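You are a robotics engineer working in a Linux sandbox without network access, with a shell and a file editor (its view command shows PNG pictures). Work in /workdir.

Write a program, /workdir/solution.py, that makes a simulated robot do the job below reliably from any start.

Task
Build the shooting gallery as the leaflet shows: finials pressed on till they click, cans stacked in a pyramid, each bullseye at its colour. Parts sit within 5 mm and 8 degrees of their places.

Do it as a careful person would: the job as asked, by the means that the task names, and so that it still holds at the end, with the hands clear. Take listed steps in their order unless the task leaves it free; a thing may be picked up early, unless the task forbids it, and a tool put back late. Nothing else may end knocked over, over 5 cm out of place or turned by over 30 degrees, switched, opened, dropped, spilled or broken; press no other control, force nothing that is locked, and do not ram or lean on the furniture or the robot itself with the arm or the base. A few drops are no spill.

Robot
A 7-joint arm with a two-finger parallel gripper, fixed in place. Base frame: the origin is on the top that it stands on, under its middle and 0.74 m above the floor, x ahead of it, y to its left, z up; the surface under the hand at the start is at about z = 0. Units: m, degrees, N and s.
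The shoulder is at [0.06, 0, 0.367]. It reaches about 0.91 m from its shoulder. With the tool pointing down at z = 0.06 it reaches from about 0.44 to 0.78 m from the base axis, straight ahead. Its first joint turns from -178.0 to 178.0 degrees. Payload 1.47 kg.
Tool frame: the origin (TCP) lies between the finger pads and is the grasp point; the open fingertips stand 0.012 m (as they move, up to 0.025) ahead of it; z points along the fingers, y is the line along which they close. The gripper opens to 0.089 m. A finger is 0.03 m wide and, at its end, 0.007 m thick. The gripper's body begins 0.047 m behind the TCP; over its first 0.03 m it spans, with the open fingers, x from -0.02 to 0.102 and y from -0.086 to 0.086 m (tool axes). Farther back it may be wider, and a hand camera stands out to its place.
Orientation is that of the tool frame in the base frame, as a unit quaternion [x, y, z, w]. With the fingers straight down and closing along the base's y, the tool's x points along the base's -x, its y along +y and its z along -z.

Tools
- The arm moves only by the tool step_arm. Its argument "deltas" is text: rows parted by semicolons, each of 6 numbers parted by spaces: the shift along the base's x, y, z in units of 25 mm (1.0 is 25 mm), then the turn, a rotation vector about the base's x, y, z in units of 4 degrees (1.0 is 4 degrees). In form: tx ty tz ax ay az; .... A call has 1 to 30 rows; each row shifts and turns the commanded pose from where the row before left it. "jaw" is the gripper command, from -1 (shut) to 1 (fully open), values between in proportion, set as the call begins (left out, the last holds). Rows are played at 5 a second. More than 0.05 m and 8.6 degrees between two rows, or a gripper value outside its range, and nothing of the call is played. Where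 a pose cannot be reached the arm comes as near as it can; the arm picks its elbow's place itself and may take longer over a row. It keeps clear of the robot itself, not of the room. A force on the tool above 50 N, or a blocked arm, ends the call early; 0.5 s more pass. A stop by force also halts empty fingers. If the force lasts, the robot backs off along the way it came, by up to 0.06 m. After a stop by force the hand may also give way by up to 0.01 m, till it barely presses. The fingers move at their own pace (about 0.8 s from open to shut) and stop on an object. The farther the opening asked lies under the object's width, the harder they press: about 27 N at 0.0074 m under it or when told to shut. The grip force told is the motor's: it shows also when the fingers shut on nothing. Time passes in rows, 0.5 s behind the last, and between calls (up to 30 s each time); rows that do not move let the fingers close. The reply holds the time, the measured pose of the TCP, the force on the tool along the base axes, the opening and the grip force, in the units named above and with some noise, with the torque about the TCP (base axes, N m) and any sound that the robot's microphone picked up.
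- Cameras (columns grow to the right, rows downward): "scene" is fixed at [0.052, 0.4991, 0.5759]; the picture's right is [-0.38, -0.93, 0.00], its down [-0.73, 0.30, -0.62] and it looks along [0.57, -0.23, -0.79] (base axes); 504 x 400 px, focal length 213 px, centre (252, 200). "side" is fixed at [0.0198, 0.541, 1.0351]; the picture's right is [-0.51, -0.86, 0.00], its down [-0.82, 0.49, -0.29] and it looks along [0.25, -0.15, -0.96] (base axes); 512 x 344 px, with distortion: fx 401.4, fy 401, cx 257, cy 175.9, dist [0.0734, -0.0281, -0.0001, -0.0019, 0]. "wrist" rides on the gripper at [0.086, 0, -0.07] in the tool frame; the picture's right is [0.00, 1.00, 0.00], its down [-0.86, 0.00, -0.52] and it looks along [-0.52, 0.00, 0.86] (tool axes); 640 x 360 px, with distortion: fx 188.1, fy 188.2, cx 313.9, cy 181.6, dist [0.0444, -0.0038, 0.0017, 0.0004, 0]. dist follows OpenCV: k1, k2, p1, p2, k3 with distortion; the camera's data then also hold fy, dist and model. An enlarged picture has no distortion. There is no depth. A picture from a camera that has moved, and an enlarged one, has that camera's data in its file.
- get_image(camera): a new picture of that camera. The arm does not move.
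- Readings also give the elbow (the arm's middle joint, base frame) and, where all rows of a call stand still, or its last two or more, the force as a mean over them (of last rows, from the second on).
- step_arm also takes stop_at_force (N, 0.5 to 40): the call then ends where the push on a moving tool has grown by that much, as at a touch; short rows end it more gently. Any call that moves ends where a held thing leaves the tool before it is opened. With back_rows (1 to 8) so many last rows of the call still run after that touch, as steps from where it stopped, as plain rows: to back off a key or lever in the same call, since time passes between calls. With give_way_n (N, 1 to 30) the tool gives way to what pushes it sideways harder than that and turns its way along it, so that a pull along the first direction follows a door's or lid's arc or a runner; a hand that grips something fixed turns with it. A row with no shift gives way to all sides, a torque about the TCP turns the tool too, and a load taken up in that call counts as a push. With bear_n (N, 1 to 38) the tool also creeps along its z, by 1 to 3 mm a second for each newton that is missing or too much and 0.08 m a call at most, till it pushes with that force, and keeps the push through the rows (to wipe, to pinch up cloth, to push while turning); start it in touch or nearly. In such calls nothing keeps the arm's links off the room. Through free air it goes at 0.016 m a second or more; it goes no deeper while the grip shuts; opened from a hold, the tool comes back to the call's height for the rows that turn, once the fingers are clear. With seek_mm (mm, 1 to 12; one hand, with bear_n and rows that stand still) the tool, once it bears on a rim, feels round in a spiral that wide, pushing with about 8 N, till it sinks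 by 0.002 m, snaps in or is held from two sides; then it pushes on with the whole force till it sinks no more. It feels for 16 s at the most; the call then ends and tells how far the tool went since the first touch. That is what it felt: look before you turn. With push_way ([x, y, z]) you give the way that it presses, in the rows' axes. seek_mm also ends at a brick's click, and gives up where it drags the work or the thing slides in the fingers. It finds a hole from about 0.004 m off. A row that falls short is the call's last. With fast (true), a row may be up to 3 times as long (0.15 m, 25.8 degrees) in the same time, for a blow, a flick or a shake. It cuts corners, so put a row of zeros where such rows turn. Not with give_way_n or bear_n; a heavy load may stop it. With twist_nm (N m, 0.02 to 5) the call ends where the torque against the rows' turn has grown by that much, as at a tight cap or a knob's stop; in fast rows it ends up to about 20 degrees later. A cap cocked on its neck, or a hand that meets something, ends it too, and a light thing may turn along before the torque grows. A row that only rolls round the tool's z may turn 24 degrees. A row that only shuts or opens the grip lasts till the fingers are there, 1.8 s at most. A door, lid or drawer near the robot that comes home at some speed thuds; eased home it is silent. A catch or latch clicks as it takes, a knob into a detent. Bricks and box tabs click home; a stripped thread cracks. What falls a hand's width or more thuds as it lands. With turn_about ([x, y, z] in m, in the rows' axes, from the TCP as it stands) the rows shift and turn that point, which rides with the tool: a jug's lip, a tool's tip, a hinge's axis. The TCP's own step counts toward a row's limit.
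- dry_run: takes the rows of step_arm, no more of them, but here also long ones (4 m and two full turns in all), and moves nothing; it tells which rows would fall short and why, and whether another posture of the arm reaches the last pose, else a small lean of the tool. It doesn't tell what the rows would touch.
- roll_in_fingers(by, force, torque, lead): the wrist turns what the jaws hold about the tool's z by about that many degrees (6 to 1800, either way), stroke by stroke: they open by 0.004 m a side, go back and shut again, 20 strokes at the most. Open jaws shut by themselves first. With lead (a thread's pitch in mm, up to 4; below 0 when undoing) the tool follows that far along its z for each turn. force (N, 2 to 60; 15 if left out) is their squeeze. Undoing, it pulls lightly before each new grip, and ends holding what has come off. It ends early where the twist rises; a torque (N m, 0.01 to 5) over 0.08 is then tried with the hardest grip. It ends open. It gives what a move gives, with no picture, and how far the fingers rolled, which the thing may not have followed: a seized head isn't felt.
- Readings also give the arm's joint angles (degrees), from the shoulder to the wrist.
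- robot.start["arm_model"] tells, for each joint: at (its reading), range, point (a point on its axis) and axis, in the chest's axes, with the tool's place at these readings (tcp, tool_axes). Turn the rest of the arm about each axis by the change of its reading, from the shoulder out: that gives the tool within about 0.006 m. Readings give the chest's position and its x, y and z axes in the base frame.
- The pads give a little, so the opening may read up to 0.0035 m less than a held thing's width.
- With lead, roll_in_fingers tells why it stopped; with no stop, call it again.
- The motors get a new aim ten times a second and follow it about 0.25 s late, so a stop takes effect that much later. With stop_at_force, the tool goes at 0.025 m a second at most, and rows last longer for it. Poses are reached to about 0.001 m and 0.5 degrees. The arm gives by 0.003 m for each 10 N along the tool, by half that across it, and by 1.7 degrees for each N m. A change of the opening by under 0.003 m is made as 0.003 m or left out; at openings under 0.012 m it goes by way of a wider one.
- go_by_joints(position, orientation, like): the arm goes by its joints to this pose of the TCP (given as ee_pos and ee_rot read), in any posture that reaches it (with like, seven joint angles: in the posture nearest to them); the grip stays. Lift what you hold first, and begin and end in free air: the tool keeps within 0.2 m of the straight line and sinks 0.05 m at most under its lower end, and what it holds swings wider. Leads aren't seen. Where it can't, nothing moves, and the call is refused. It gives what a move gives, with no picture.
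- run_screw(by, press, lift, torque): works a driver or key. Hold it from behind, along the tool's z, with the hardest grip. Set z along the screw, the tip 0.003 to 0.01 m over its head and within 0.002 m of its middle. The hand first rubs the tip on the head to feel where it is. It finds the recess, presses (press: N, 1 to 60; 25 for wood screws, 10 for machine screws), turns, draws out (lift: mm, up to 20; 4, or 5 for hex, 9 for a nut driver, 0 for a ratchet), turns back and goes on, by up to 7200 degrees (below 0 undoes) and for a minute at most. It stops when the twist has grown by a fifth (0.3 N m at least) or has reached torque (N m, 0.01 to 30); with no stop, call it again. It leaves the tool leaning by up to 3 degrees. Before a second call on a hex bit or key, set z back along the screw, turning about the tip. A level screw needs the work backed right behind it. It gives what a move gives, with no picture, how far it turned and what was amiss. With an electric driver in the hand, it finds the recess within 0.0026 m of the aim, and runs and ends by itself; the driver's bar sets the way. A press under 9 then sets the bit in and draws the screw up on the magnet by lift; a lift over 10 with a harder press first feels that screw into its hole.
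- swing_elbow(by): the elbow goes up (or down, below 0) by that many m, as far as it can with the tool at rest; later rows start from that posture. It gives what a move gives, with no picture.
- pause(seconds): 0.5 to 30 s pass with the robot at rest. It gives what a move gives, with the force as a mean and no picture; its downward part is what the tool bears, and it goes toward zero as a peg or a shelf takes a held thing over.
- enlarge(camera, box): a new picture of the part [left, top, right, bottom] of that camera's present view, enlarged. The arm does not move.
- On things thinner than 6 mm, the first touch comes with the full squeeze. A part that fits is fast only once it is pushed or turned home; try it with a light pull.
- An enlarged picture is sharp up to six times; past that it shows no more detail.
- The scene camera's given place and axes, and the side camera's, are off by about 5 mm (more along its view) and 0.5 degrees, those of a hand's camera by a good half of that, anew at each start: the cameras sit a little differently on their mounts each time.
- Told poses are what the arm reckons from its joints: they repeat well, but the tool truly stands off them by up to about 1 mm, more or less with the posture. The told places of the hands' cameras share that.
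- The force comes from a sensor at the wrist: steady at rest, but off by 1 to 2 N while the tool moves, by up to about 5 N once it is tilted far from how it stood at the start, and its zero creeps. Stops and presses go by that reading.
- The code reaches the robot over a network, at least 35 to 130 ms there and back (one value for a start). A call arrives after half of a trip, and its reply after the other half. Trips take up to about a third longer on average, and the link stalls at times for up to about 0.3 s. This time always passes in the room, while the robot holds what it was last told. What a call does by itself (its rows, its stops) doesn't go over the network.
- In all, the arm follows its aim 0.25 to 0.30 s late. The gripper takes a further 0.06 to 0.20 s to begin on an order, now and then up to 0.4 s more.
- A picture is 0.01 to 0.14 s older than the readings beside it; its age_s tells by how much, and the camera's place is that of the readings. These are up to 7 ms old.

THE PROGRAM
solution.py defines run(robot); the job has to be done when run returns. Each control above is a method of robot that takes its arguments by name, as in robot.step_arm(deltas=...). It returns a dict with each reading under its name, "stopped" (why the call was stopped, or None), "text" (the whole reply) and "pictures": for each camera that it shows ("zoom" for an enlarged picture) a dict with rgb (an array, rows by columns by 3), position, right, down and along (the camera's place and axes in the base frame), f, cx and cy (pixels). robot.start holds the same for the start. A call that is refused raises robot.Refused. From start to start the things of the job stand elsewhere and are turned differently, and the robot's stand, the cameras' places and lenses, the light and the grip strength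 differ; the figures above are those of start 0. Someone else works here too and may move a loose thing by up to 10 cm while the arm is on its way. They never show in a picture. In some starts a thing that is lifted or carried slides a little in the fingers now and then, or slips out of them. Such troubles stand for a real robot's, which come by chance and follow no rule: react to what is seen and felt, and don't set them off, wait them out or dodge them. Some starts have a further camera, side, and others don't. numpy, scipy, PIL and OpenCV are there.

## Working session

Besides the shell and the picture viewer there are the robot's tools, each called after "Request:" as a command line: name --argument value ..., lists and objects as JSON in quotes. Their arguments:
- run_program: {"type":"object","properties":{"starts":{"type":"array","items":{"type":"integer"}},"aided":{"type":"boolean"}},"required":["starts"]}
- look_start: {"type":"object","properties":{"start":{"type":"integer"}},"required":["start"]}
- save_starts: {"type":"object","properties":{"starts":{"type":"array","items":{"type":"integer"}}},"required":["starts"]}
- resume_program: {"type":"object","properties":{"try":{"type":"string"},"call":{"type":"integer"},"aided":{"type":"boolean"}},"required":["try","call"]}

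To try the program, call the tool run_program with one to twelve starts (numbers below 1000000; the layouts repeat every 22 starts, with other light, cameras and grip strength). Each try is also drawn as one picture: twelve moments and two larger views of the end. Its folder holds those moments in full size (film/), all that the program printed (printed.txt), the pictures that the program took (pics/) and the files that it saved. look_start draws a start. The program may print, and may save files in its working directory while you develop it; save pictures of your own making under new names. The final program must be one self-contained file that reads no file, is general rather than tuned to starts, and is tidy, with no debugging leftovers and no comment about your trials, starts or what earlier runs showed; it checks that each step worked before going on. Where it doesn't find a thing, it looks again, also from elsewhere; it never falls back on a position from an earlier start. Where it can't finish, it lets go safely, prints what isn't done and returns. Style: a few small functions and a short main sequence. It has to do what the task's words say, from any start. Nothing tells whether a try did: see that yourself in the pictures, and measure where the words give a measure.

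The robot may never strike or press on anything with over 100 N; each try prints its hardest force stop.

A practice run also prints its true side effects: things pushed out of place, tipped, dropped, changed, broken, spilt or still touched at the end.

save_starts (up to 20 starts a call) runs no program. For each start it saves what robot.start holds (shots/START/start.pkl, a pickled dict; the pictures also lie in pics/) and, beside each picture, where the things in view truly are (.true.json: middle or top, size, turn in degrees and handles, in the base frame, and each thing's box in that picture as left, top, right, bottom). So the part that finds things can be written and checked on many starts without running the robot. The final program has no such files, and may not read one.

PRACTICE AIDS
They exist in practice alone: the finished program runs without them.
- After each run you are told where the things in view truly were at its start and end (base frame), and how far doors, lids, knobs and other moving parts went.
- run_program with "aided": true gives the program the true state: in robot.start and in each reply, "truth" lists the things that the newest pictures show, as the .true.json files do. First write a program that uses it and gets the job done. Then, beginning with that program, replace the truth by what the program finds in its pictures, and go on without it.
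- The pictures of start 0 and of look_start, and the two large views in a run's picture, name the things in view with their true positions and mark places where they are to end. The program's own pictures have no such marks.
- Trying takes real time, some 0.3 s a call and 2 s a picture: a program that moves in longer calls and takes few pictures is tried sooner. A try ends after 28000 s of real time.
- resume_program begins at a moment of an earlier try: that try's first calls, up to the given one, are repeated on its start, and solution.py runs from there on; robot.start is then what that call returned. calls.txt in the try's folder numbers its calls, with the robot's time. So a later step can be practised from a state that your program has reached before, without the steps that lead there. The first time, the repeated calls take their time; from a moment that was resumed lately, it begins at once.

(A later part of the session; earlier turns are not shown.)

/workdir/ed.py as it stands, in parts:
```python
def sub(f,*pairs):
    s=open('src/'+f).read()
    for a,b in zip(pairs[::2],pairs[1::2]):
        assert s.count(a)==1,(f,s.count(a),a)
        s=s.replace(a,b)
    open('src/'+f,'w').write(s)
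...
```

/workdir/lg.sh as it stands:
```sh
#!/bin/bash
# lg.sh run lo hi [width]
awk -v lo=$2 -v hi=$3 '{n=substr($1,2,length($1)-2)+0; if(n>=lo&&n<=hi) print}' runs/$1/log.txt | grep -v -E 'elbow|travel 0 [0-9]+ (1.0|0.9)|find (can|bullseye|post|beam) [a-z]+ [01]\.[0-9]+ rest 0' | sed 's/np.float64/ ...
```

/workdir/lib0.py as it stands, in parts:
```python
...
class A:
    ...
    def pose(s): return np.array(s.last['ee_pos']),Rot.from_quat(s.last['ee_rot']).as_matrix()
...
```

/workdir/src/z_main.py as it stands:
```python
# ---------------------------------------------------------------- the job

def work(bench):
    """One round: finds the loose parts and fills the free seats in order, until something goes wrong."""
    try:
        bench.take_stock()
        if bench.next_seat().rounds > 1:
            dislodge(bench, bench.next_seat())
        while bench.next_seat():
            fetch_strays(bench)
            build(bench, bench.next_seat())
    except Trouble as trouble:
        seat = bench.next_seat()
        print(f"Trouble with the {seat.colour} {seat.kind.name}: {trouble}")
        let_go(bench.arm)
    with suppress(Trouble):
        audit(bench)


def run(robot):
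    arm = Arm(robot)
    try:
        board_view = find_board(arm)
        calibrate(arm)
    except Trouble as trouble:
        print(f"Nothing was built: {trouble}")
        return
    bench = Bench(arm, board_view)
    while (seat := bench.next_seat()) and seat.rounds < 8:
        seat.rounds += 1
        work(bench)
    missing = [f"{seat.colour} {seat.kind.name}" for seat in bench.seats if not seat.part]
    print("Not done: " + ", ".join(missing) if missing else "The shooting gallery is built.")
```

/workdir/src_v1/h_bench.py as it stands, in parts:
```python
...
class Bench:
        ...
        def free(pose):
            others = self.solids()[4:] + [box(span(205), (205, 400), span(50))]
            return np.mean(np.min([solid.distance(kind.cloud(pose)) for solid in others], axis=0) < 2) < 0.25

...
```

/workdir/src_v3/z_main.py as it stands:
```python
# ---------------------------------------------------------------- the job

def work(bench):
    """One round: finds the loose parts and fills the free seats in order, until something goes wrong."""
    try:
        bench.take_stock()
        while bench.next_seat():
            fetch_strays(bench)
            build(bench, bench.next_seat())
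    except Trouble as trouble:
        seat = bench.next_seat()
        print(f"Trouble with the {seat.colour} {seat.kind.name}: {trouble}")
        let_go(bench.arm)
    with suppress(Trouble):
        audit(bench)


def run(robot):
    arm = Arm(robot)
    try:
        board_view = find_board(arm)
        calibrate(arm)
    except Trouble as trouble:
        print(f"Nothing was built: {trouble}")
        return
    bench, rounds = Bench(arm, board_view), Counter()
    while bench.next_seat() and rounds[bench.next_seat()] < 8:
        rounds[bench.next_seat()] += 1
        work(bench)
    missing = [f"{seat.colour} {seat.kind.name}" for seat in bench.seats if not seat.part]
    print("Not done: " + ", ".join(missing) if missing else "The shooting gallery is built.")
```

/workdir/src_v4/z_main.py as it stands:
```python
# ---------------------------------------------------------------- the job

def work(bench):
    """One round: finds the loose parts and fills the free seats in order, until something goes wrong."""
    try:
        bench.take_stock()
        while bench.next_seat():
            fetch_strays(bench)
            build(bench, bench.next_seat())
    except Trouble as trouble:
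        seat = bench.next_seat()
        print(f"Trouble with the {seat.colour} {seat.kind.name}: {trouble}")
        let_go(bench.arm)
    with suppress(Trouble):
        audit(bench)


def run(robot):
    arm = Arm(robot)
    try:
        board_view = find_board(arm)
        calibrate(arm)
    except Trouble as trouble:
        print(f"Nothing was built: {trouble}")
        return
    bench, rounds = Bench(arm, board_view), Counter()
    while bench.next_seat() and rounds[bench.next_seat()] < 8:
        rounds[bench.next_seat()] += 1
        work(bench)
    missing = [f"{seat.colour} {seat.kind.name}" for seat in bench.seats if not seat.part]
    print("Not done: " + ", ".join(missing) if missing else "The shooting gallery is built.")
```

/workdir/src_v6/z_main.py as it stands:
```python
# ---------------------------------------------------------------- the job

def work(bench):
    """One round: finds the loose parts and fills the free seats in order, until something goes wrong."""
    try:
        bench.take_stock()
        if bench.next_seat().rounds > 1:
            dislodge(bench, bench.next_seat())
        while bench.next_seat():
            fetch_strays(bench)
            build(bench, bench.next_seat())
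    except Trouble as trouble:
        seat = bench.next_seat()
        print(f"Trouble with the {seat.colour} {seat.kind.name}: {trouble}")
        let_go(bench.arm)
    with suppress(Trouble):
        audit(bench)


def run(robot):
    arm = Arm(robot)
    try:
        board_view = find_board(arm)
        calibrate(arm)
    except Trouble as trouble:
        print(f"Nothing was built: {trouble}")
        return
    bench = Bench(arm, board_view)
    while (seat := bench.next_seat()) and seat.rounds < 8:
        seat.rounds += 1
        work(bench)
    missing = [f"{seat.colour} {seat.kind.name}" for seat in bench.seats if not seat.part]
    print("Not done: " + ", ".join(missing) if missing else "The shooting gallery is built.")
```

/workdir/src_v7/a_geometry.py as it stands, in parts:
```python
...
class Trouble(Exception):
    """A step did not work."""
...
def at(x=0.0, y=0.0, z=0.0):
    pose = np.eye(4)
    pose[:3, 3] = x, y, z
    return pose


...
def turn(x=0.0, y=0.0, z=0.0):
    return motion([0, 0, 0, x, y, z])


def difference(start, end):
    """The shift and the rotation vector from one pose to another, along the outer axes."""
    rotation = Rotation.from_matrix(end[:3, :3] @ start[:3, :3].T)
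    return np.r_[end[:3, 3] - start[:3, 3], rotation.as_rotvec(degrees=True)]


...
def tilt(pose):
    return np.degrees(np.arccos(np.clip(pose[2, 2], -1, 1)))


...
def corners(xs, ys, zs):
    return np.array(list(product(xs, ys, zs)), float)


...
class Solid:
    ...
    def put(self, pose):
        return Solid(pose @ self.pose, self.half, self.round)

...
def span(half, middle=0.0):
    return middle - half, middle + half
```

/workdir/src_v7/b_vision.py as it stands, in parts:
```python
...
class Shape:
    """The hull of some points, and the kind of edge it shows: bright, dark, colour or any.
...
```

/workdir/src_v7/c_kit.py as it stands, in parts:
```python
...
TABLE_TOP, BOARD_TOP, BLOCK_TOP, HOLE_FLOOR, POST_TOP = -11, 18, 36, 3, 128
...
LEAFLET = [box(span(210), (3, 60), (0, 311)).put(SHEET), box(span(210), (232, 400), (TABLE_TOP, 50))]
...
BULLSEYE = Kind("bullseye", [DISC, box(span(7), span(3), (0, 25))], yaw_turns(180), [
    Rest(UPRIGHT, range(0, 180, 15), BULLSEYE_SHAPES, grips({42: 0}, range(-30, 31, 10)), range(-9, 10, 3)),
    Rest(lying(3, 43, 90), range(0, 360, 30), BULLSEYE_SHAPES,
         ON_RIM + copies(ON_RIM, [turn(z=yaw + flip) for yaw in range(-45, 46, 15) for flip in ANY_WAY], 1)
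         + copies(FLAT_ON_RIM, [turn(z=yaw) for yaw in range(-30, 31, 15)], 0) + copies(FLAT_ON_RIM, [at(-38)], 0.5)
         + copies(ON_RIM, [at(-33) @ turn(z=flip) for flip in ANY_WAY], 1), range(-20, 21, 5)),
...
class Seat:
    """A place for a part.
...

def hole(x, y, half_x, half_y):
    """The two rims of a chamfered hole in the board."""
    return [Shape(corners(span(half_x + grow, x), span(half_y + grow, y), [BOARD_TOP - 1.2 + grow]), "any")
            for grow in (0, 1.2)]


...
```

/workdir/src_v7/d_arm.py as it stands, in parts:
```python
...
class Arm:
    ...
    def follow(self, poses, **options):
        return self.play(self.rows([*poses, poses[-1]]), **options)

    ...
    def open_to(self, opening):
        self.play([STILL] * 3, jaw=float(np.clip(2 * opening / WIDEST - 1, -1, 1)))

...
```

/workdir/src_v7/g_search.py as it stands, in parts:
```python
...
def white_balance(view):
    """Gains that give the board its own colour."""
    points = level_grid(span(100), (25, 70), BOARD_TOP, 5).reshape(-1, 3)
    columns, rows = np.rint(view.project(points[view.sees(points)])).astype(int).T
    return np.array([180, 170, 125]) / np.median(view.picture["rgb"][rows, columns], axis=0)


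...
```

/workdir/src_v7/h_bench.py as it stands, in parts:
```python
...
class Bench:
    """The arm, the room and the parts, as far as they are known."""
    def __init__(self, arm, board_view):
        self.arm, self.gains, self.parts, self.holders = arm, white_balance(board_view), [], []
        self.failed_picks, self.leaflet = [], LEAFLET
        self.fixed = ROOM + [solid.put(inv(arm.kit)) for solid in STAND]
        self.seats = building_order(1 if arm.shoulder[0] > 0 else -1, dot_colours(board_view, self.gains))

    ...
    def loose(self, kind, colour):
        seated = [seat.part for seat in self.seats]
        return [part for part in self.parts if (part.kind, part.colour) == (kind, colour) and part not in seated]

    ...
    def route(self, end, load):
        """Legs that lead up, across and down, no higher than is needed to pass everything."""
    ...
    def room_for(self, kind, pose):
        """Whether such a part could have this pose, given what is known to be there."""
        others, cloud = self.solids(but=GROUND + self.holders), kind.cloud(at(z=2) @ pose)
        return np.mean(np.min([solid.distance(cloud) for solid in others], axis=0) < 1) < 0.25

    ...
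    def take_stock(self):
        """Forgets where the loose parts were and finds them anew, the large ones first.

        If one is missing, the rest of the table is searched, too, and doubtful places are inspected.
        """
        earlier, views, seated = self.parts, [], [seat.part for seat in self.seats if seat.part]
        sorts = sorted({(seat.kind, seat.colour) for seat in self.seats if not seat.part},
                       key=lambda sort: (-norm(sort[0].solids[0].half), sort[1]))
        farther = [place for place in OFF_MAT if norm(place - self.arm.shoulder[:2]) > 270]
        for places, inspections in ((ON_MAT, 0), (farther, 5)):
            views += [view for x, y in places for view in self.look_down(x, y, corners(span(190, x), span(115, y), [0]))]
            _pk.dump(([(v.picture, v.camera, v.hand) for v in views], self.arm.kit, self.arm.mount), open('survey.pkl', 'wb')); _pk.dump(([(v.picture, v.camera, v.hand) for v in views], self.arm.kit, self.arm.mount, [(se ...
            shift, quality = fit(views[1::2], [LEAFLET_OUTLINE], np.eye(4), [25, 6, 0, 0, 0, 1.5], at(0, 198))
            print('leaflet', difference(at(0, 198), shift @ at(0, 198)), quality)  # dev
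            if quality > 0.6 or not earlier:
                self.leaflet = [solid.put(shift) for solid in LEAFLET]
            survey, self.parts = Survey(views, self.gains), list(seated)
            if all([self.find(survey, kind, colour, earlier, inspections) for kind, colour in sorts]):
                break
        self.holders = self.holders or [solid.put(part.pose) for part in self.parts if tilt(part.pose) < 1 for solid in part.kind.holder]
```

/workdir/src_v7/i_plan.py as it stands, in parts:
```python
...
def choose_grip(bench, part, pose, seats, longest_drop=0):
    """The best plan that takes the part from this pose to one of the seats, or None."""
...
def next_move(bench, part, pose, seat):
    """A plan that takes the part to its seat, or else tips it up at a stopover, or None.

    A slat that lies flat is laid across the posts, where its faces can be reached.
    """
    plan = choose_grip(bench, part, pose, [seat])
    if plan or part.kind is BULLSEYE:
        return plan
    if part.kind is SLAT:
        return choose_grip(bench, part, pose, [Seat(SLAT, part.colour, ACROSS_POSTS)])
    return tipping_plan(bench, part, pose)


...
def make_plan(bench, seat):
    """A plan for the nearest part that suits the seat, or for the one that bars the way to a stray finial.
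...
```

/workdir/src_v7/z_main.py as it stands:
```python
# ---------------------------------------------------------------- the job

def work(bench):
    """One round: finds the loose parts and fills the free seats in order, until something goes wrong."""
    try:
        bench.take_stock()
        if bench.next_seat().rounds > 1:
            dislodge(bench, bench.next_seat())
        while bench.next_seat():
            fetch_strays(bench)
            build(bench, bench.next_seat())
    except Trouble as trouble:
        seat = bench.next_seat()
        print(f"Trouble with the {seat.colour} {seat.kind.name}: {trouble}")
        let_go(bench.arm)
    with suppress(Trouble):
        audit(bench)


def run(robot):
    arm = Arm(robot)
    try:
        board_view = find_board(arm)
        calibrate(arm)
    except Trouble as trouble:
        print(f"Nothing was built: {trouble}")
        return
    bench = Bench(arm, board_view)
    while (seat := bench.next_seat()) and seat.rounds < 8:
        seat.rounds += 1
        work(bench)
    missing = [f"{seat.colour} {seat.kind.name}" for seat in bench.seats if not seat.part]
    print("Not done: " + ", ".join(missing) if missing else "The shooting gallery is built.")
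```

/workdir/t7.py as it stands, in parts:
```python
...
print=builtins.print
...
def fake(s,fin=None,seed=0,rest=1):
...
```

```bash
cd /workdir && ./lg.sh 033_start134 545 800 170 | grep -vE "travel|elbow|RESULT can|sight can|leaflet|lined|lifted|find bullseye (red|blue|green)" | head -60
```

```text
[560] plan bullseye yellow rest 0 cost 0.3 grip [ 0.1 0. 44.2 -15.7 0. 179.3] pick [-275. -65. 44.] yaw 179 tilt 10 roll 0 121 seat
[567] sight bullseye [0.22 0.66 0.08 0. 0. 1.92] 0.89 [0.56] 0
[574] closed 5.9 [-0.73 -0.21 -0. ] [0.1, -0.9, -0.4] [0.13, 0.02, -0.02] 27.0
[576] ! step_arm {'stopped': 'stopped in row 6: the held thing left the tool; the commanded pose is '}
[576] Trouble with the yellow bullseye: the arm was stopped in row 6: the held thing left the tool
[664] inspect bullseye yellow -275 -65 0:0.87 0:0.85 0:0.81 2:0.57 0:0.53
[664] plan bullseye yellow rest 0 cost 0.1 grip [ 0. 0. 41.5 0. 0. 180. ] pick [-275. -65. 42.] yaw 180 tilt 7 roll 1 191 seat
[669] sight bullseye [-0.06 -0.2 -0.06 -0. -0. -0. ] 0.91 [0.78] 0
[676] closed 5.9 [-0.54 0.43 -0.46] [-0.2, -0.7, -0.7] [0.09, -0.03, 0.01] 27.2
[680] in hand [-1.67 -0.06 -0.01 0.23 2.18 -0.07] [0.62, 0.73, 0.54]
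[680] site [ 0.08 -0.06 0.04] 0.82
[685] lowered [-0.57 -0.11 14.32 0.23 0.23 -0.08] [0.1, -0.6, -0.1] [0.12, 0.03, -0.01] 5.9 True
[686] ! step_arm {'the tool went since the first touch': '[-0.001, -0.0001, -0.0004]'}
[686] sought [-0.14 0.79 13.82 0.56 0.46 0.73] [2.7, -0.6, 5.5] [0.09, -0.13, 0.0] 5.9 t: 1353.7
[688] in hand [ 0.13 0.08 0.25 0.08 -0.01 -0. ] [0.64, 0.61, 0.74]
[688] site [ 0.83 -0.2 0.08] 0.84
[692] lowered [-0.18 0.08 14.03 0.2 0.22 -0.09] [-0.1, -0.5, 0.4] [0.15, 0.05, 0.0] 5.9 True
[693] ! step_arm {'the tool went since the first touch': '[-0.0005, -0.0011, -0.0004]'}
[693] sought [-0.55 1.28 13.52 -0.14 0.79 0.02] [3.3, 2.9, 5.4] [0.27, -0.1, 0.02] 5.9 t: 1378.6
[695] in hand [ 0.11 0.05 0.35 0.05 -0.01 0.01] [0.63, 0.62, 0.6]
[695] site [ 0.35 -0.17 0.05] 0.84
[697] lowered [-0.59 -0.17 13.81 0.02 -0.13 0.15] [0.2, -0.7, -0.3] [0.08, 0.02, 0.0] 5.9 True
[698] ! step_arm {'the tool went since the first touch': '[-0.0003, -0.0007, -0.0003]'}
[698] sought [-0.92 0.96 13.4 0.12 0.33 0.72] [2.8, 0.4, 4.4] [0.15, -0.09, -0.01] 5.9 t: 1401.2
[700] in hand [ 0.11 0.07 0.27 0.01 -0.01 0.03] [0.61, 0.56, 0.7]
[700] site [ 0.76 -0.14 0.07] 0.83
[704] lowered [-0.22 0.3 13.66 0.49 -0.02 -0.27] [0.0, -0.6, -0.2] [0.09, 0.0, 0.01] 5.9 True
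[705] ! step_arm {'the tool went since the first touch': '[-0.0013, -0.0012, -0.0003]'}
[705] sought [ 0.28 0.94 13.25 -0.08 0.32 -0.51] [-1.3, 2.0, 7.8] [0.25, 0.13, 0.0] 5.9 t: 1425.8
[707] in hand [ 0.1 0.02 0.35 0.09 -0. 0.01] [0.6, 0.62, 0.64]
[707] site [ 0.69 -0.09 0.06] 0.83
[709] lowered [ 0.07 -0.23 13.61 0.24 -0.14 -0.49] [-0.5, -0.3, 0.1] [0.1, -0.04, 0.0] 5.9 True
[710] ! step_arm {'the tool went since the first touch': '[-0.0009, -0.0011, -0.0002]'}
[710] sought [ 0.11 0.58 13.2 -0.11 0.43 -0.5 ] [2.5, 2.5, 3.2] [0.29, -0.19, 0.01] 5.9 t: 1448.4
[712] in hand [ 0.06 0.01 0.4 0.02 -0. 0.02] [0.59, 0.59, 0.63]
[712] site [0.43 0.21 0.04] 0.84
[714] lowered [-0.5 1.02 13.33 0.35 -0.14 0.34] [0.1, -1.7, -0.2] [-0.01, -0.04, 0.01] 5.9 True
[715] ! step_arm {'the tool went since the first touch': '[-0.0003, 0.001, -0.0003]'}
[715] sought [-1.61 0.64 13.01 0.81 1. 0.46] [0.8, -2.1, 6.9] [0.01, 0.01, 0.01] 5.9 t: 1471.1
[719] Trouble with the yellow bullseye: it does not go in
[773] plan bullseye yellow rest 0 cost 0.3 grip [ -0.1 0. 44.2 15.7 -0. 179.3] pick [-274. -66. 44.] yaw 179 tilt 17 roll 1 229 seat
[779] sight bullseye [ 0.16 -0.1 -0.28 0.09 0.01 0.74] 0.94 [] 0
[786] closed 5.9 [ 0.1 -0.34 0.87] [-0.6, -3.1, -0.3] [-0.03, -0.1, 0.04] 26.7
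[790] in hand [ 0.09 -0.05 -0.54 -0.05 -0.05 0.03] [0.65, 0.62, 0.62]
[790] site [ 0.58 -0.2 0.07] 0.86
[793] lowered [ 0.36 0.33 13.66 -0.05 -0.29 0.01] [-0.2, -0.8, 0.6] [0.13, -0.02, 0.02] 5.9 True
[794] ! step_arm {'stopped': 'stopped in row 5: it sank and bears again, or is held from two sides; ', 'the tool went since the first touch': '[0.0039, 0.0003, -0.0111]'}
[794] sought [-3.95 0.14 2.28 -0.05 0.05 0.01] [0.0, -0.9, -0.3] [0.11, -0.09, 0.03] 5.9 t: 1615.7
```

```bash
cd /workdir && python3 - <<'E'
from ed import *
sub('c_kit.py','''def hole(x, y, half_x, half_y):
    """The two rims of a chamfered hole in the board."""
    return [Shape(corners(span(half_x + grow, x), span(half_y + grow, y), [BOARD_TOP - 1.2 + grow]), "any")
            for grow in (0, 1.2)]
''','''def hole(x, y, half_x, half_y, top=BOARD_TOP):
    """The two rims of a chamfered hole."""
    return [Shape(corners(span(half_x + grow, x), span(half_y + grow, y), [top - 1.2 + grow]), "any") for grow in (0, 1.2)]


def slot(part):
    """The seat in the holder in which this bullseye stands."""
    x, y = part.pose[:2, 3]
    return Seat(BULLSEYE, part.colour, at(x, y), 12, 6, hole(x, y, 7.3, 3.3, 12))
''')
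sub('h_bench.py','''        self.holders = self.holders or [solid.put(part.pose) for part in self.parts if tilt(part.pose) < 1 for solid in part.kind.holder]
''','''        if not self.holders:
            standing = [part for part in self.parts if tilt(part.pose) < 1]
            self.holders = [solid.put(part.pose) for part in standing for solid in part.kind.holder]
            self.slots = [slot(part) for part in standing if part.kind is BULLSEYE]
''','''        self.arm, self.gains, self.parts, self.holders = arm, white_balance(board_view), [], []
        self.failed_picks, self.leaflet = [], LEAFLET
''','''        self.arm, self.gains, self.leaflet = arm, white_balance(board_view), LEAFLET
        self.parts, self.holders, self.slots, self.failed_picks = [], [], [], []
''')
sub('i_plan.py','''    A slat that lies flat is laid across the posts, where its faces can be reached.
    """
    plan = choose_grip(bench, part, pose, [seat])
    if plan or part.kind is BULLSEYE:
        return plan
''','''    A slat that lies flat is laid across the posts, where its faces can be reached. A bullseye is stood in a holder.
    """
    if plan := choose_grip(bench, part, pose, [seat]):
        return plan
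    if part.kind is BULLSEYE:
        return choose_grip(bench, part, pose, [free for free in bench.slots if bench.room_for(BULLSEYE, free.pose)])
''')
E
python3 build.py; cat > t48.py <<'E'
from t7 import *
import t7
def built(s,n=17):
    b=fake(s,[(0,0),(0,0)]); b.slots=[slot(p) for p in b.parts if p.kind is BULLSEYE]
    for seat in b.seats[:n]:
        p=b.loose(seat.kind,seat.colour)[0]; p.pose=seat.pose; seat.part=p
    return b
if __name__=='__main__':
 for s,n in ((19,17),(5,14)):
  b=built(s,n); seat=b.seats[n]; part=b.loose(seat.kind,seat.colour)[0]
  for x,y,z,yaw in [(95,-105,0,52),(71,-116,0,-6),(39,-156,-11,51),(3,-199,-11,52),(-120,-150,-11,180),(-240,110,0,0),(220,0,0,120)]:
    part.pose=at(x,y,z)@turn(z=yaw)@BULLSEYE.rests[1].pose
    t=time.time(); out=[]
    for k in range(4):
        try: p=make_plan(b,seat)
        except Trouble as e: out.append(str(e)); break
        out.append('%.1f->%s'%(p.cost,'seat' if p.seat is seat else 'slot' if p.seat in b.slots else 'spot')+str(p.seat.pose[:2,3].round()))
        part.pose=p.seat.pose
        if p.seat is seat: break
    print(s,x,y,yaw,out,'%.1f'%(time.time()-t))
E
python3 t48.py
```

```text
1942 lines
19 95 -105 52 ['2.6->spot[-183. -175.]', '5.6->slot[-275.  -64.]', '0.1->seat[ 90. -52.]'] 4.7
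19 71 -116 -6 ['2.5->spot[-170. -145.]', '5.6->slot[-275.  -64.]', '0.1->seat[ 90. -52.]'] 3.2
19 39 -156 51 ['2.9->slot[-203.  -64.]', '0.1->seat[ 90. -52.]'] 1.2
19 3 -199 52 ['2.3->slot[-275.  -64.]', '0.1->seat[ 90. -52.]'] 1.2
19 -120 -150 180 ['2.9->spot[-257. -175.]', '3.0->slot[-275.  -64.]', '0.1->seat[ 90. -52.]'] 2.7
19 -240 110 0 ['0.1->spot[-190. -145.]', '5.6->slot[-275.  -64.]', '0.1->seat[ 90. -52.]'] 3.9
19 220 0 120 ['0.0->spot[270.  40.]', '1.7->slot[-275.  -64.]', '0.1->seat[ 90. -52.]'] 4.1
5 95 -105 52 ['0.6->spot[  90. -205.]', '4.3->slot[-275.  -64.]', '5.2->seat[-90. -52.]'] 9.9
5 71 -116 -6 ['0.7->spot[  90. -205.]', '4.3->slot[-275.  -64.]', '5.2->seat[-90. -52.]'] 8.1
5 39 -156 51 ['6.7->slot[-275.  -64.]', '5.2->seat[-90. -52.]'] 1.5
5 3 -199 52 ['4.1->slot[-275.  -64.]', '5.2->seat[-90. -52.]'] 1.2
5 -120 -150 180 ['4.8->spot[ 163. -175.]', '5.7->slot[-275.  -64.]', '5.2->seat[-90. -52.]'] 3.0
5 -240 110 0 ['0.2->spot[ 170. -145.]', '3.1->slot[-275.  -64.]', '5.2->seat[-90. -52.]'] 6.6
5 220 0 120 ['0.1->spot[323. -30.]', '5.7->slot[-275.  -64.]', '5.2->seat[-90. -52.]'] 7.5
```

```bash
cd /workdir && cat > x/hold_tail.py <<'E'


from collections import Counter
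_place, _count = place, Counter()
def place(bench, plan, held):
    arm, seat = bench.arm, plan.seat
    rnd = np.random.default_rng(int(abs(arm.mount[0, 3]) * 1e4) + 1000 * (bench.seats.index(seat) if seat in bench.seats else 0))
    if seat in bench.seats and not _count[seat]:
        _count[seat] += 1
        legs = bench.route(at(z=plan.drop + seat.depth + 30) @ seat.pose @ inv(held), (plan.part, held))
        poses = legs[0] + legs[1] + legs[2]
        n = max(1, int(len(poses) * rnd.uniform(0.3, 0.95)))
        arm.follow(poses[:n]); arm.open_to(plan.width + 14)
        print('Trouble: test drop', plan.part.kind.name, difference(np.eye(4), arm.hand @ held).round())
        raise Trouble('test')
    return _place(bench, plan, held)
_next_move = next_move
def next_move(bench, part, pose, seat):
    if tilt(pose) > 60 and (plan := choose_grip(bench, part, pose, [free for free in bench.slots if bench.room_for(BULLSEYE, free.pose)])):
        return plan
    return _next_move(bench, part, pose, seat)
Bench.next_seat = lambda self: next((seat for seat in self.seats[14:] if not seat.part), None)
E
cat src/z_main.py x/hold_tail.py > x/hold.py && python3 build.py x/hold.py
```

```text
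1964 lines
```

Request:
run_program --starts '[129,5,9,2]'

```text
start 129: the program ran to its end; ended at 2193 s after 1012 calls; force stops 0; side effects: none; picture: runs/034_start129/film.png
truly, at the start (base frame, m): grooved post middle [0.505, -0.423, 0.086], turned -180.0 degrees; grooved post middle [0.085, -0.423, 0.086], turned 0.0 degrees; green back slat middle [0.295, -0.41, 0.029], turned 180.0 degrees; teal back slat middle [0.63, -0.313, 0.029], turned -90.0 degrees; blue back slat middle [0.295, -0.45, 0.029], turned 180.0 degrees; red roof beam middle [-0.04, -0.313, 0.017], turned -90.0 degrees; yellow bullseye middle [0.57, -0.223, 0.043], turned 180.0 degrees; red bullseye middle [0.498, -0.323, 0.043], turned 180.0 degrees; blue bullseye middle [0.57, -0.323, 0.043], turned 180.0 degrees; green bullseye middle [0.498, -0.223, 0.043], turned 180.0 degrees; orange toy can middle [0.109, -0.356, 0.025], turned 38.0 degrees; orange toy can middle [0.026, -0.348, 0.025], turned 180.0 degrees; orange toy can middle [0.092, -0.278, 0.025], turned 180.0 degrees; orange toy can middle [0.045, -0.303, 0.025], turned 74.0 degrees; orange toy can middle [0.092, -0.208, 0.025], turned 180.0 degrees; orange toy can middle [0.026, -0.208, 0.025], turned 180.0 degrees
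truly, at the end (base frame, m): grooved post middle [0.505, -0.423, 0.086], turned 180.0 degrees; grooved post middle [0.085, -0.423, 0.086], turned 0.0 degrees; green back slat middle [0.295, -0.41, 0.029], turned 180.0 degrees; teal back slat middle [0.63, -0.313, 0.029], turned -90.0 degrees; blue back slat middle [0.295, -0.45, 0.029], turned 180.0 degrees; red roof beam middle [-0.04, -0.313, 0.017], turned -90.0 degrees; yellow bullseye middle [0.385, -0.235, 0.046], turned 180.0 degrees; red bullseye middle [0.324, -0.236, 0.046], turned -179.0 degrees; blue bullseye middle [0.265, -0.236, 0.046], turned 180.0 degrees; green bullseye middle [0.205, -0.236, 0.046], turned 0.0 degrees; orange toy can middle [0.109, -0.356, 0.025], turned 38.0 degrees; orange toy can middle [0.026, -0.348, 0.025], turned 180.0 degrees; orange toy can middle [0.092, -0.278, 0.025], turned 180.0 degrees; orange toy can middle [0.045, -0.303, 0.025], turned 74.0 degrees; orange toy can middle [0.092, -0.208, 0.025], turned 180.0 degrees; orange toy can middle [0.026, -0.208, 0.025], turned 180.0 degrees
[72] Trouble: test drop bullseye [-260.  -64.   78.   -0.   -0.   -0.]
[72] Trouble with the yellow bullseye: test
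[204] Trouble with the yellow bullseye: the arm cannot reach it
[487] Trouble with the yellow bullseye: it does not come to sit right
[631] Trouble: test drop bullseye [-202.   35.   63.   -0.   -0.   -0.]
[631] Trouble with the red bullseye: test
[713] Trouble: test drop bullseye [-275.   35.   78.    0.   -0.    0.]
[713] Trouble with the blue bullseye: test
[838] Trouble: test drop bullseye [ 61. -53.  78.  -0.  -0.   0.]
[838] Trouble with the green bullseye: test
[1012] Not done: wood post, wood post, green slat, teal slat, blue slat, red beam, white finial, white finial, orange can, orange can, orange can, orange can, orange can, orange can
calls 1012 pictures 293 real s 1936

start 5: the program ran to its end; ended at 2171 s after 1050 calls; force stops 0; side effects: none; picture: runs/034_start5/film.png
truly, at the start (base frame, m): grooved post middle [0.366, 0.232, 0.086], turned -45.0 degrees; grooved post middle [0.663, -0.065, 0.086], turned 135.0 degrees; green back slat middle [0.506, 0.074, 0.029], turned -45.0 degrees; teal back slat middle [0.2, 0.243, 0.029], turned 45.0 degrees; blue back slat middle [0.534, 0.103, 0.029], turned -45.0 degrees; red roof beam middle [0.674, -0.231, 0.017], turned 45.0 degrees; yellow bullseye middle [0.179, 0.136, 0.043], turned -45.0 degrees; red bullseye middle [0.301, 0.156, 0.043], turned -45.0 degrees; blue bullseye middle [0.25, 0.207, 0.043], turned -45.0 degrees; green bullseye middle [0.23, 0.086, 0.043], turned -45.0 degrees; orange toy can middle [0.605, -0.113, 0.025], turned -45.0 degrees; orange toy can middle [0.68, -0.163, 0.025], turned -4.0 degrees; orange toy can middle [0.556, -0.163, 0.025], turned -45.0 degrees; orange toy can middle [0.618, -0.209, 0.025], turned 122.0 degrees; orange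 toy can middle [0.506, -0.212, 0.025], turned -45.0 degrees; orange toy can middle [0.553, -0.259, 0.025], turned -45.0 degrees
truly, at the end (base frame, m): grooved post middle [0.366, 0.232, 0.086], turned -45.0 degrees; grooved post middle [0.663, -0.065, 0.086], turned 135.0 degrees; green back slat middle [0.506, 0.074, 0.029], turned -45.0 degrees; teal back slat middle [0.2, 0.243, 0.029], turned 45.0 degrees; blue back slat middle [0.534, 0.103, 0.029], turned -45.0 degrees; red roof beam middle [0.674, -0.231, 0.017], turned 45.0 degrees; yellow bullseye middle [0.318, 0.015, 0.046], turned 135.0 degrees; red bullseye middle [0.362, -0.028, 0.046], turned 135.0 degrees; blue bullseye middle [0.404, -0.071, 0.046], turned 135.0 degrees; green bullseye middle [0.446, -0.113, 0.046], turned -45.0 degrees; orange toy can middle [0.605, -0.113, 0.025], turned -45.0 degrees; orange toy can middle [0.68, -0.163, 0.025], turned -4.0 degrees; orange toy can middle [0.556, -0.163, 0.025], turned -45.0 degrees; orange toy can middle [0.618, -0.209, 0.025], turned 122.0 degrees; orange toy can middle [0.506, -0.212, 0.025], turned -45.0 degrees; orange toy can middle [0.553, -0.259, 0.025], turned -45.0 degrees
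[132] Trouble: test drop bullseye [-257.  -20.   53.   -2.  -25.   -3.]
[132] Trouble with the yellow bullseye: test
[273] Trouble with the yellow bullseye: it does not go in
[420] Trouble: test drop bullseye [-83. -26.  48.  -0.  -0.  -0.]
[420] Trouble with the red bullseye: test
[642] Trouble: test drop bullseye [-180.   25.   79.    0.    0.  160.]
[642] Trouble with the blue bullseye: test
[852] Trouble: test drop bullseye [ 56. -48.  84.  -0. -30.   0.]
[852] Trouble with the green bullseye: test
[915] Trouble with the green bullseye: the arm was stopped in row 4: the held thing left the tool
[1050] Not done: wood post, wood post, green slat, teal slat, blue slat, red beam, white finial, white finial, orange can, orange can, orange can, orange can, orange can, orange can
calls 1050 pictures 246 real s 1785

start 9: the program ran to its end; ended at 1571 s after 746 calls; force stops 0; side effects: none; picture: runs/034_start9/film.png
truly, at the start (base frame, m): grooved post middle [0.366, 0.232, 0.086], turned -45.0 degrees; grooved post middle [0.663, -0.065, 0.086], turned 135.0 degrees; green back slat middle [0.506, 0.074, 0.029], turned -45.0 degrees; teal back slat middle [0.2, 0.243, 0.029], turned 45.0 degrees; blue back slat middle [0.534, 0.103, 0.029], turned -45.0 degrees; red roof beam middle [0.674, -0.231, 0.017], turned 45.0 degrees; yellow bullseye middle [0.179, 0.136, 0.043], turned -45.0 degrees; red bullseye middle [0.301, 0.156, 0.043], turned -45.0 degrees; blue bullseye middle [0.25, 0.207, 0.043], turned -45.0 degrees; green bullseye middle [0.23, 0.086, 0.043], turned -45.0 degrees; orange toy can middle [0.615, -0.117, 0.025], turned -101.0 degrees; orange toy can middle [0.65, -0.175, 0.025], turned -82.0 degrees; orange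 toy can middle [0.556, -0.163, 0.025], turned -45.0 degrees; orange toy can middle [0.602, -0.209, 0.025], turned -45.0 degrees; orange toy can middle [0.506, -0.212, 0.025], turned -45.0 degrees; orange toy can middle [0.553, -0.259, 0.025], turned -45.0 degrees
truly, at the end (base frame, m): grooved post middle [0.366, 0.232, 0.086], turned -45.0 degrees; grooved post middle [0.663, -0.065, 0.086], turned 135.0 degrees; green back slat middle [0.506, 0.074, 0.029], turned -45.0 degrees; teal back slat middle [0.2, 0.243, 0.029], turned 45.0 degrees; blue back slat middle [0.534, 0.103, 0.029], turned -45.0 degrees; red roof beam middle [0.674, -0.231, 0.017], turned 45.0 degrees; yellow bullseye middle [0.319, 0.015, 0.046], turned 135.0 degrees; red bullseye middle [0.362, -0.028, 0.046], turned 135.0 degrees; blue bullseye middle [0.404, -0.071, 0.046], turned -45.0 degrees; green bullseye middle [0.446, -0.113, 0.046], turned 135.0 degrees; orange toy can middle [0.615, -0.117, 0.025], turned -101.0 degrees; orange toy can middle [0.65, -0.175, 0.025], turned -82.0 degrees; orange toy can middle [0.556, -0.163, 0.025], turned -45.0 degrees; orange toy can middle [0.602, -0.209, 0.025], turned -45.0 degrees; orange toy can middle [0.506, -0.212, 0.025], turned -45.0 degrees; orange toy can middle [0.553, -0.259, 0.025], turned -45.0 degrees
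[76] Trouble: test drop bullseye [-258.  -16.   53.   -2.  -26.   -5.]
[76] Trouble with the yellow bullseye: test
[195] Trouble: test drop bullseye [-203.   35.   48.    0.    0.   -0.]
[195] Trouble with the red bullseye: test
[324] Trouble: test drop bullseye [-207.   15.   78.   -0.    0.  140.]
[324] Trouble with the blue bullseye: test
[499] Trouble: test drop bullseye [ -4. -43.  84.   0. -30.  -0.]
[499] Trouble with the green bullseye: test
[746] Not done: wood post, wood post, green slat, teal slat, blue slat, red beam, white finial, white finial, orange can, orange can, orange can, orange can, orange can, orange can
calls 746 pictures 192 real s 1381

start 2: the program ran to its end; ended at 4049 s after 1643 calls; force stops 0; side effects: none; picture: runs/034_start2/film.png
truly, at the start (base frame, m): grooved post middle [0.505, -0.423, 0.086], turned -180.0 degrees; grooved post middle [0.085, -0.423, 0.086], turned 0.0 degrees; green back slat middle [0.295, -0.41, 0.029], turned 180.0 degrees; teal back slat middle [0.63, -0.313, 0.029], turned -90.0 degrees; blue back slat middle [0.295, -0.45, 0.029], turned 180.0 degrees; red roof beam middle [-0.04, -0.313, 0.017], turned -90.0 degrees; yellow bullseye middle [0.57, -0.223, 0.043], turned 180.0 degrees; red bullseye middle [0.498, -0.323, 0.043], turned 180.0 degrees; blue bullseye middle [0.57, -0.323, 0.043], turned 180.0 degrees; green bullseye middle [0.498, -0.223, 0.043], turned 180.0 degrees; orange toy can middle [0.143, -0.4, 0.025], turned -147.0 degrees; orange toy can middle [0.031, -0.319, 0.025], turned -101.0 degrees; orange toy can middle [0.092, -0.278, 0.025], turned 180.0 degrees; orange toy can middle [0.026, -0.278, 0.025], turned 180.0 degrees; orange toy can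 middle [0.092, -0.208, 0.025], turned 180.0 degrees; orange toy can middle [0.026, -0.208, 0.025], turned 180.0 degrees
truly, at the end (base frame, m): grooved post middle [0.505, -0.423, 0.086], turned 180.0 degrees; grooved post middle [0.085, -0.423, 0.086], turned 0.0 degrees; green back slat middle [0.295, -0.41, 0.029], turned 180.0 degrees; teal back slat middle [0.63, -0.313, 0.029], turned -90.0 degrees; blue back slat middle [0.295, -0.45, 0.029], turned 180.0 degrees; red roof beam middle [-0.04, -0.313, 0.017], turned -90.0 degrees; yellow bullseye middle [0.386, -0.237, 0.046], turned -180.0 degrees; red bullseye middle [0.326, -0.237, 0.046], turned -180.0 degrees; blue bullseye middle [0.343, -0.247, 0.045], turned 178.0 degrees; green bullseye middle [0.498, -0.223, 0.043], turned 180.0 degrees; orange toy can middle [0.143, -0.4, 0.025], turned -147.0 degrees; orange toy can middle [0.031, -0.319, 0.025], turned -101.0 degrees; orange toy can middle [0.092, -0.278, 0.025], turned 180.0 degrees; orange toy can middle [0.026, -0.278, 0.025], turned 180.0 degrees; orange toy can middle [0.092, -0.208, 0.025], turned 180.0 degrees; orange toy can middle [0.026, -0.208, 0.025], turned 180.0 degrees
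[73] Trouble: test drop bullseye [-275.  -65.   47.   -0.    0.    1.]
[73] Trouble with the yellow bullseye: test
[182] Trouble: test drop bullseye [-136.    1.   63.   -0.   -0.    0.]
[182] Trouble with the red bullseye: test
[266] Trouble: test drop bullseye [-81. -20.  78.  -0.   0.   0.]
[266] Trouble with the blue bullseye: test
[312] Trouble with the blue bullseye: there is no way to grip it
[553] Trouble with the blue bullseye: there is no way to grip it
[793] Trouble with the blue bullseye: there is no way to grip it
[962] Trouble with the blue bullseye: there is no way to grip it
[1178] Trouble with the blue bullseye: there is no way to grip it
[1319] Trouble with the blue bullseye: there is no way to grip it
[1537] Trouble with the blue bullseye: there is no way to grip it
[1634] Trouble with the blue bullseye: there is no way to grip it
[1643] Not done: wood post, wood post, green slat, teal slat, blue slat, red beam, white finial, white finial, orange can, orange can, orange can, orange can, orange can, orange can, blue bullseye, green bullseye
calls 1643 pictures 558 real s 3825
```

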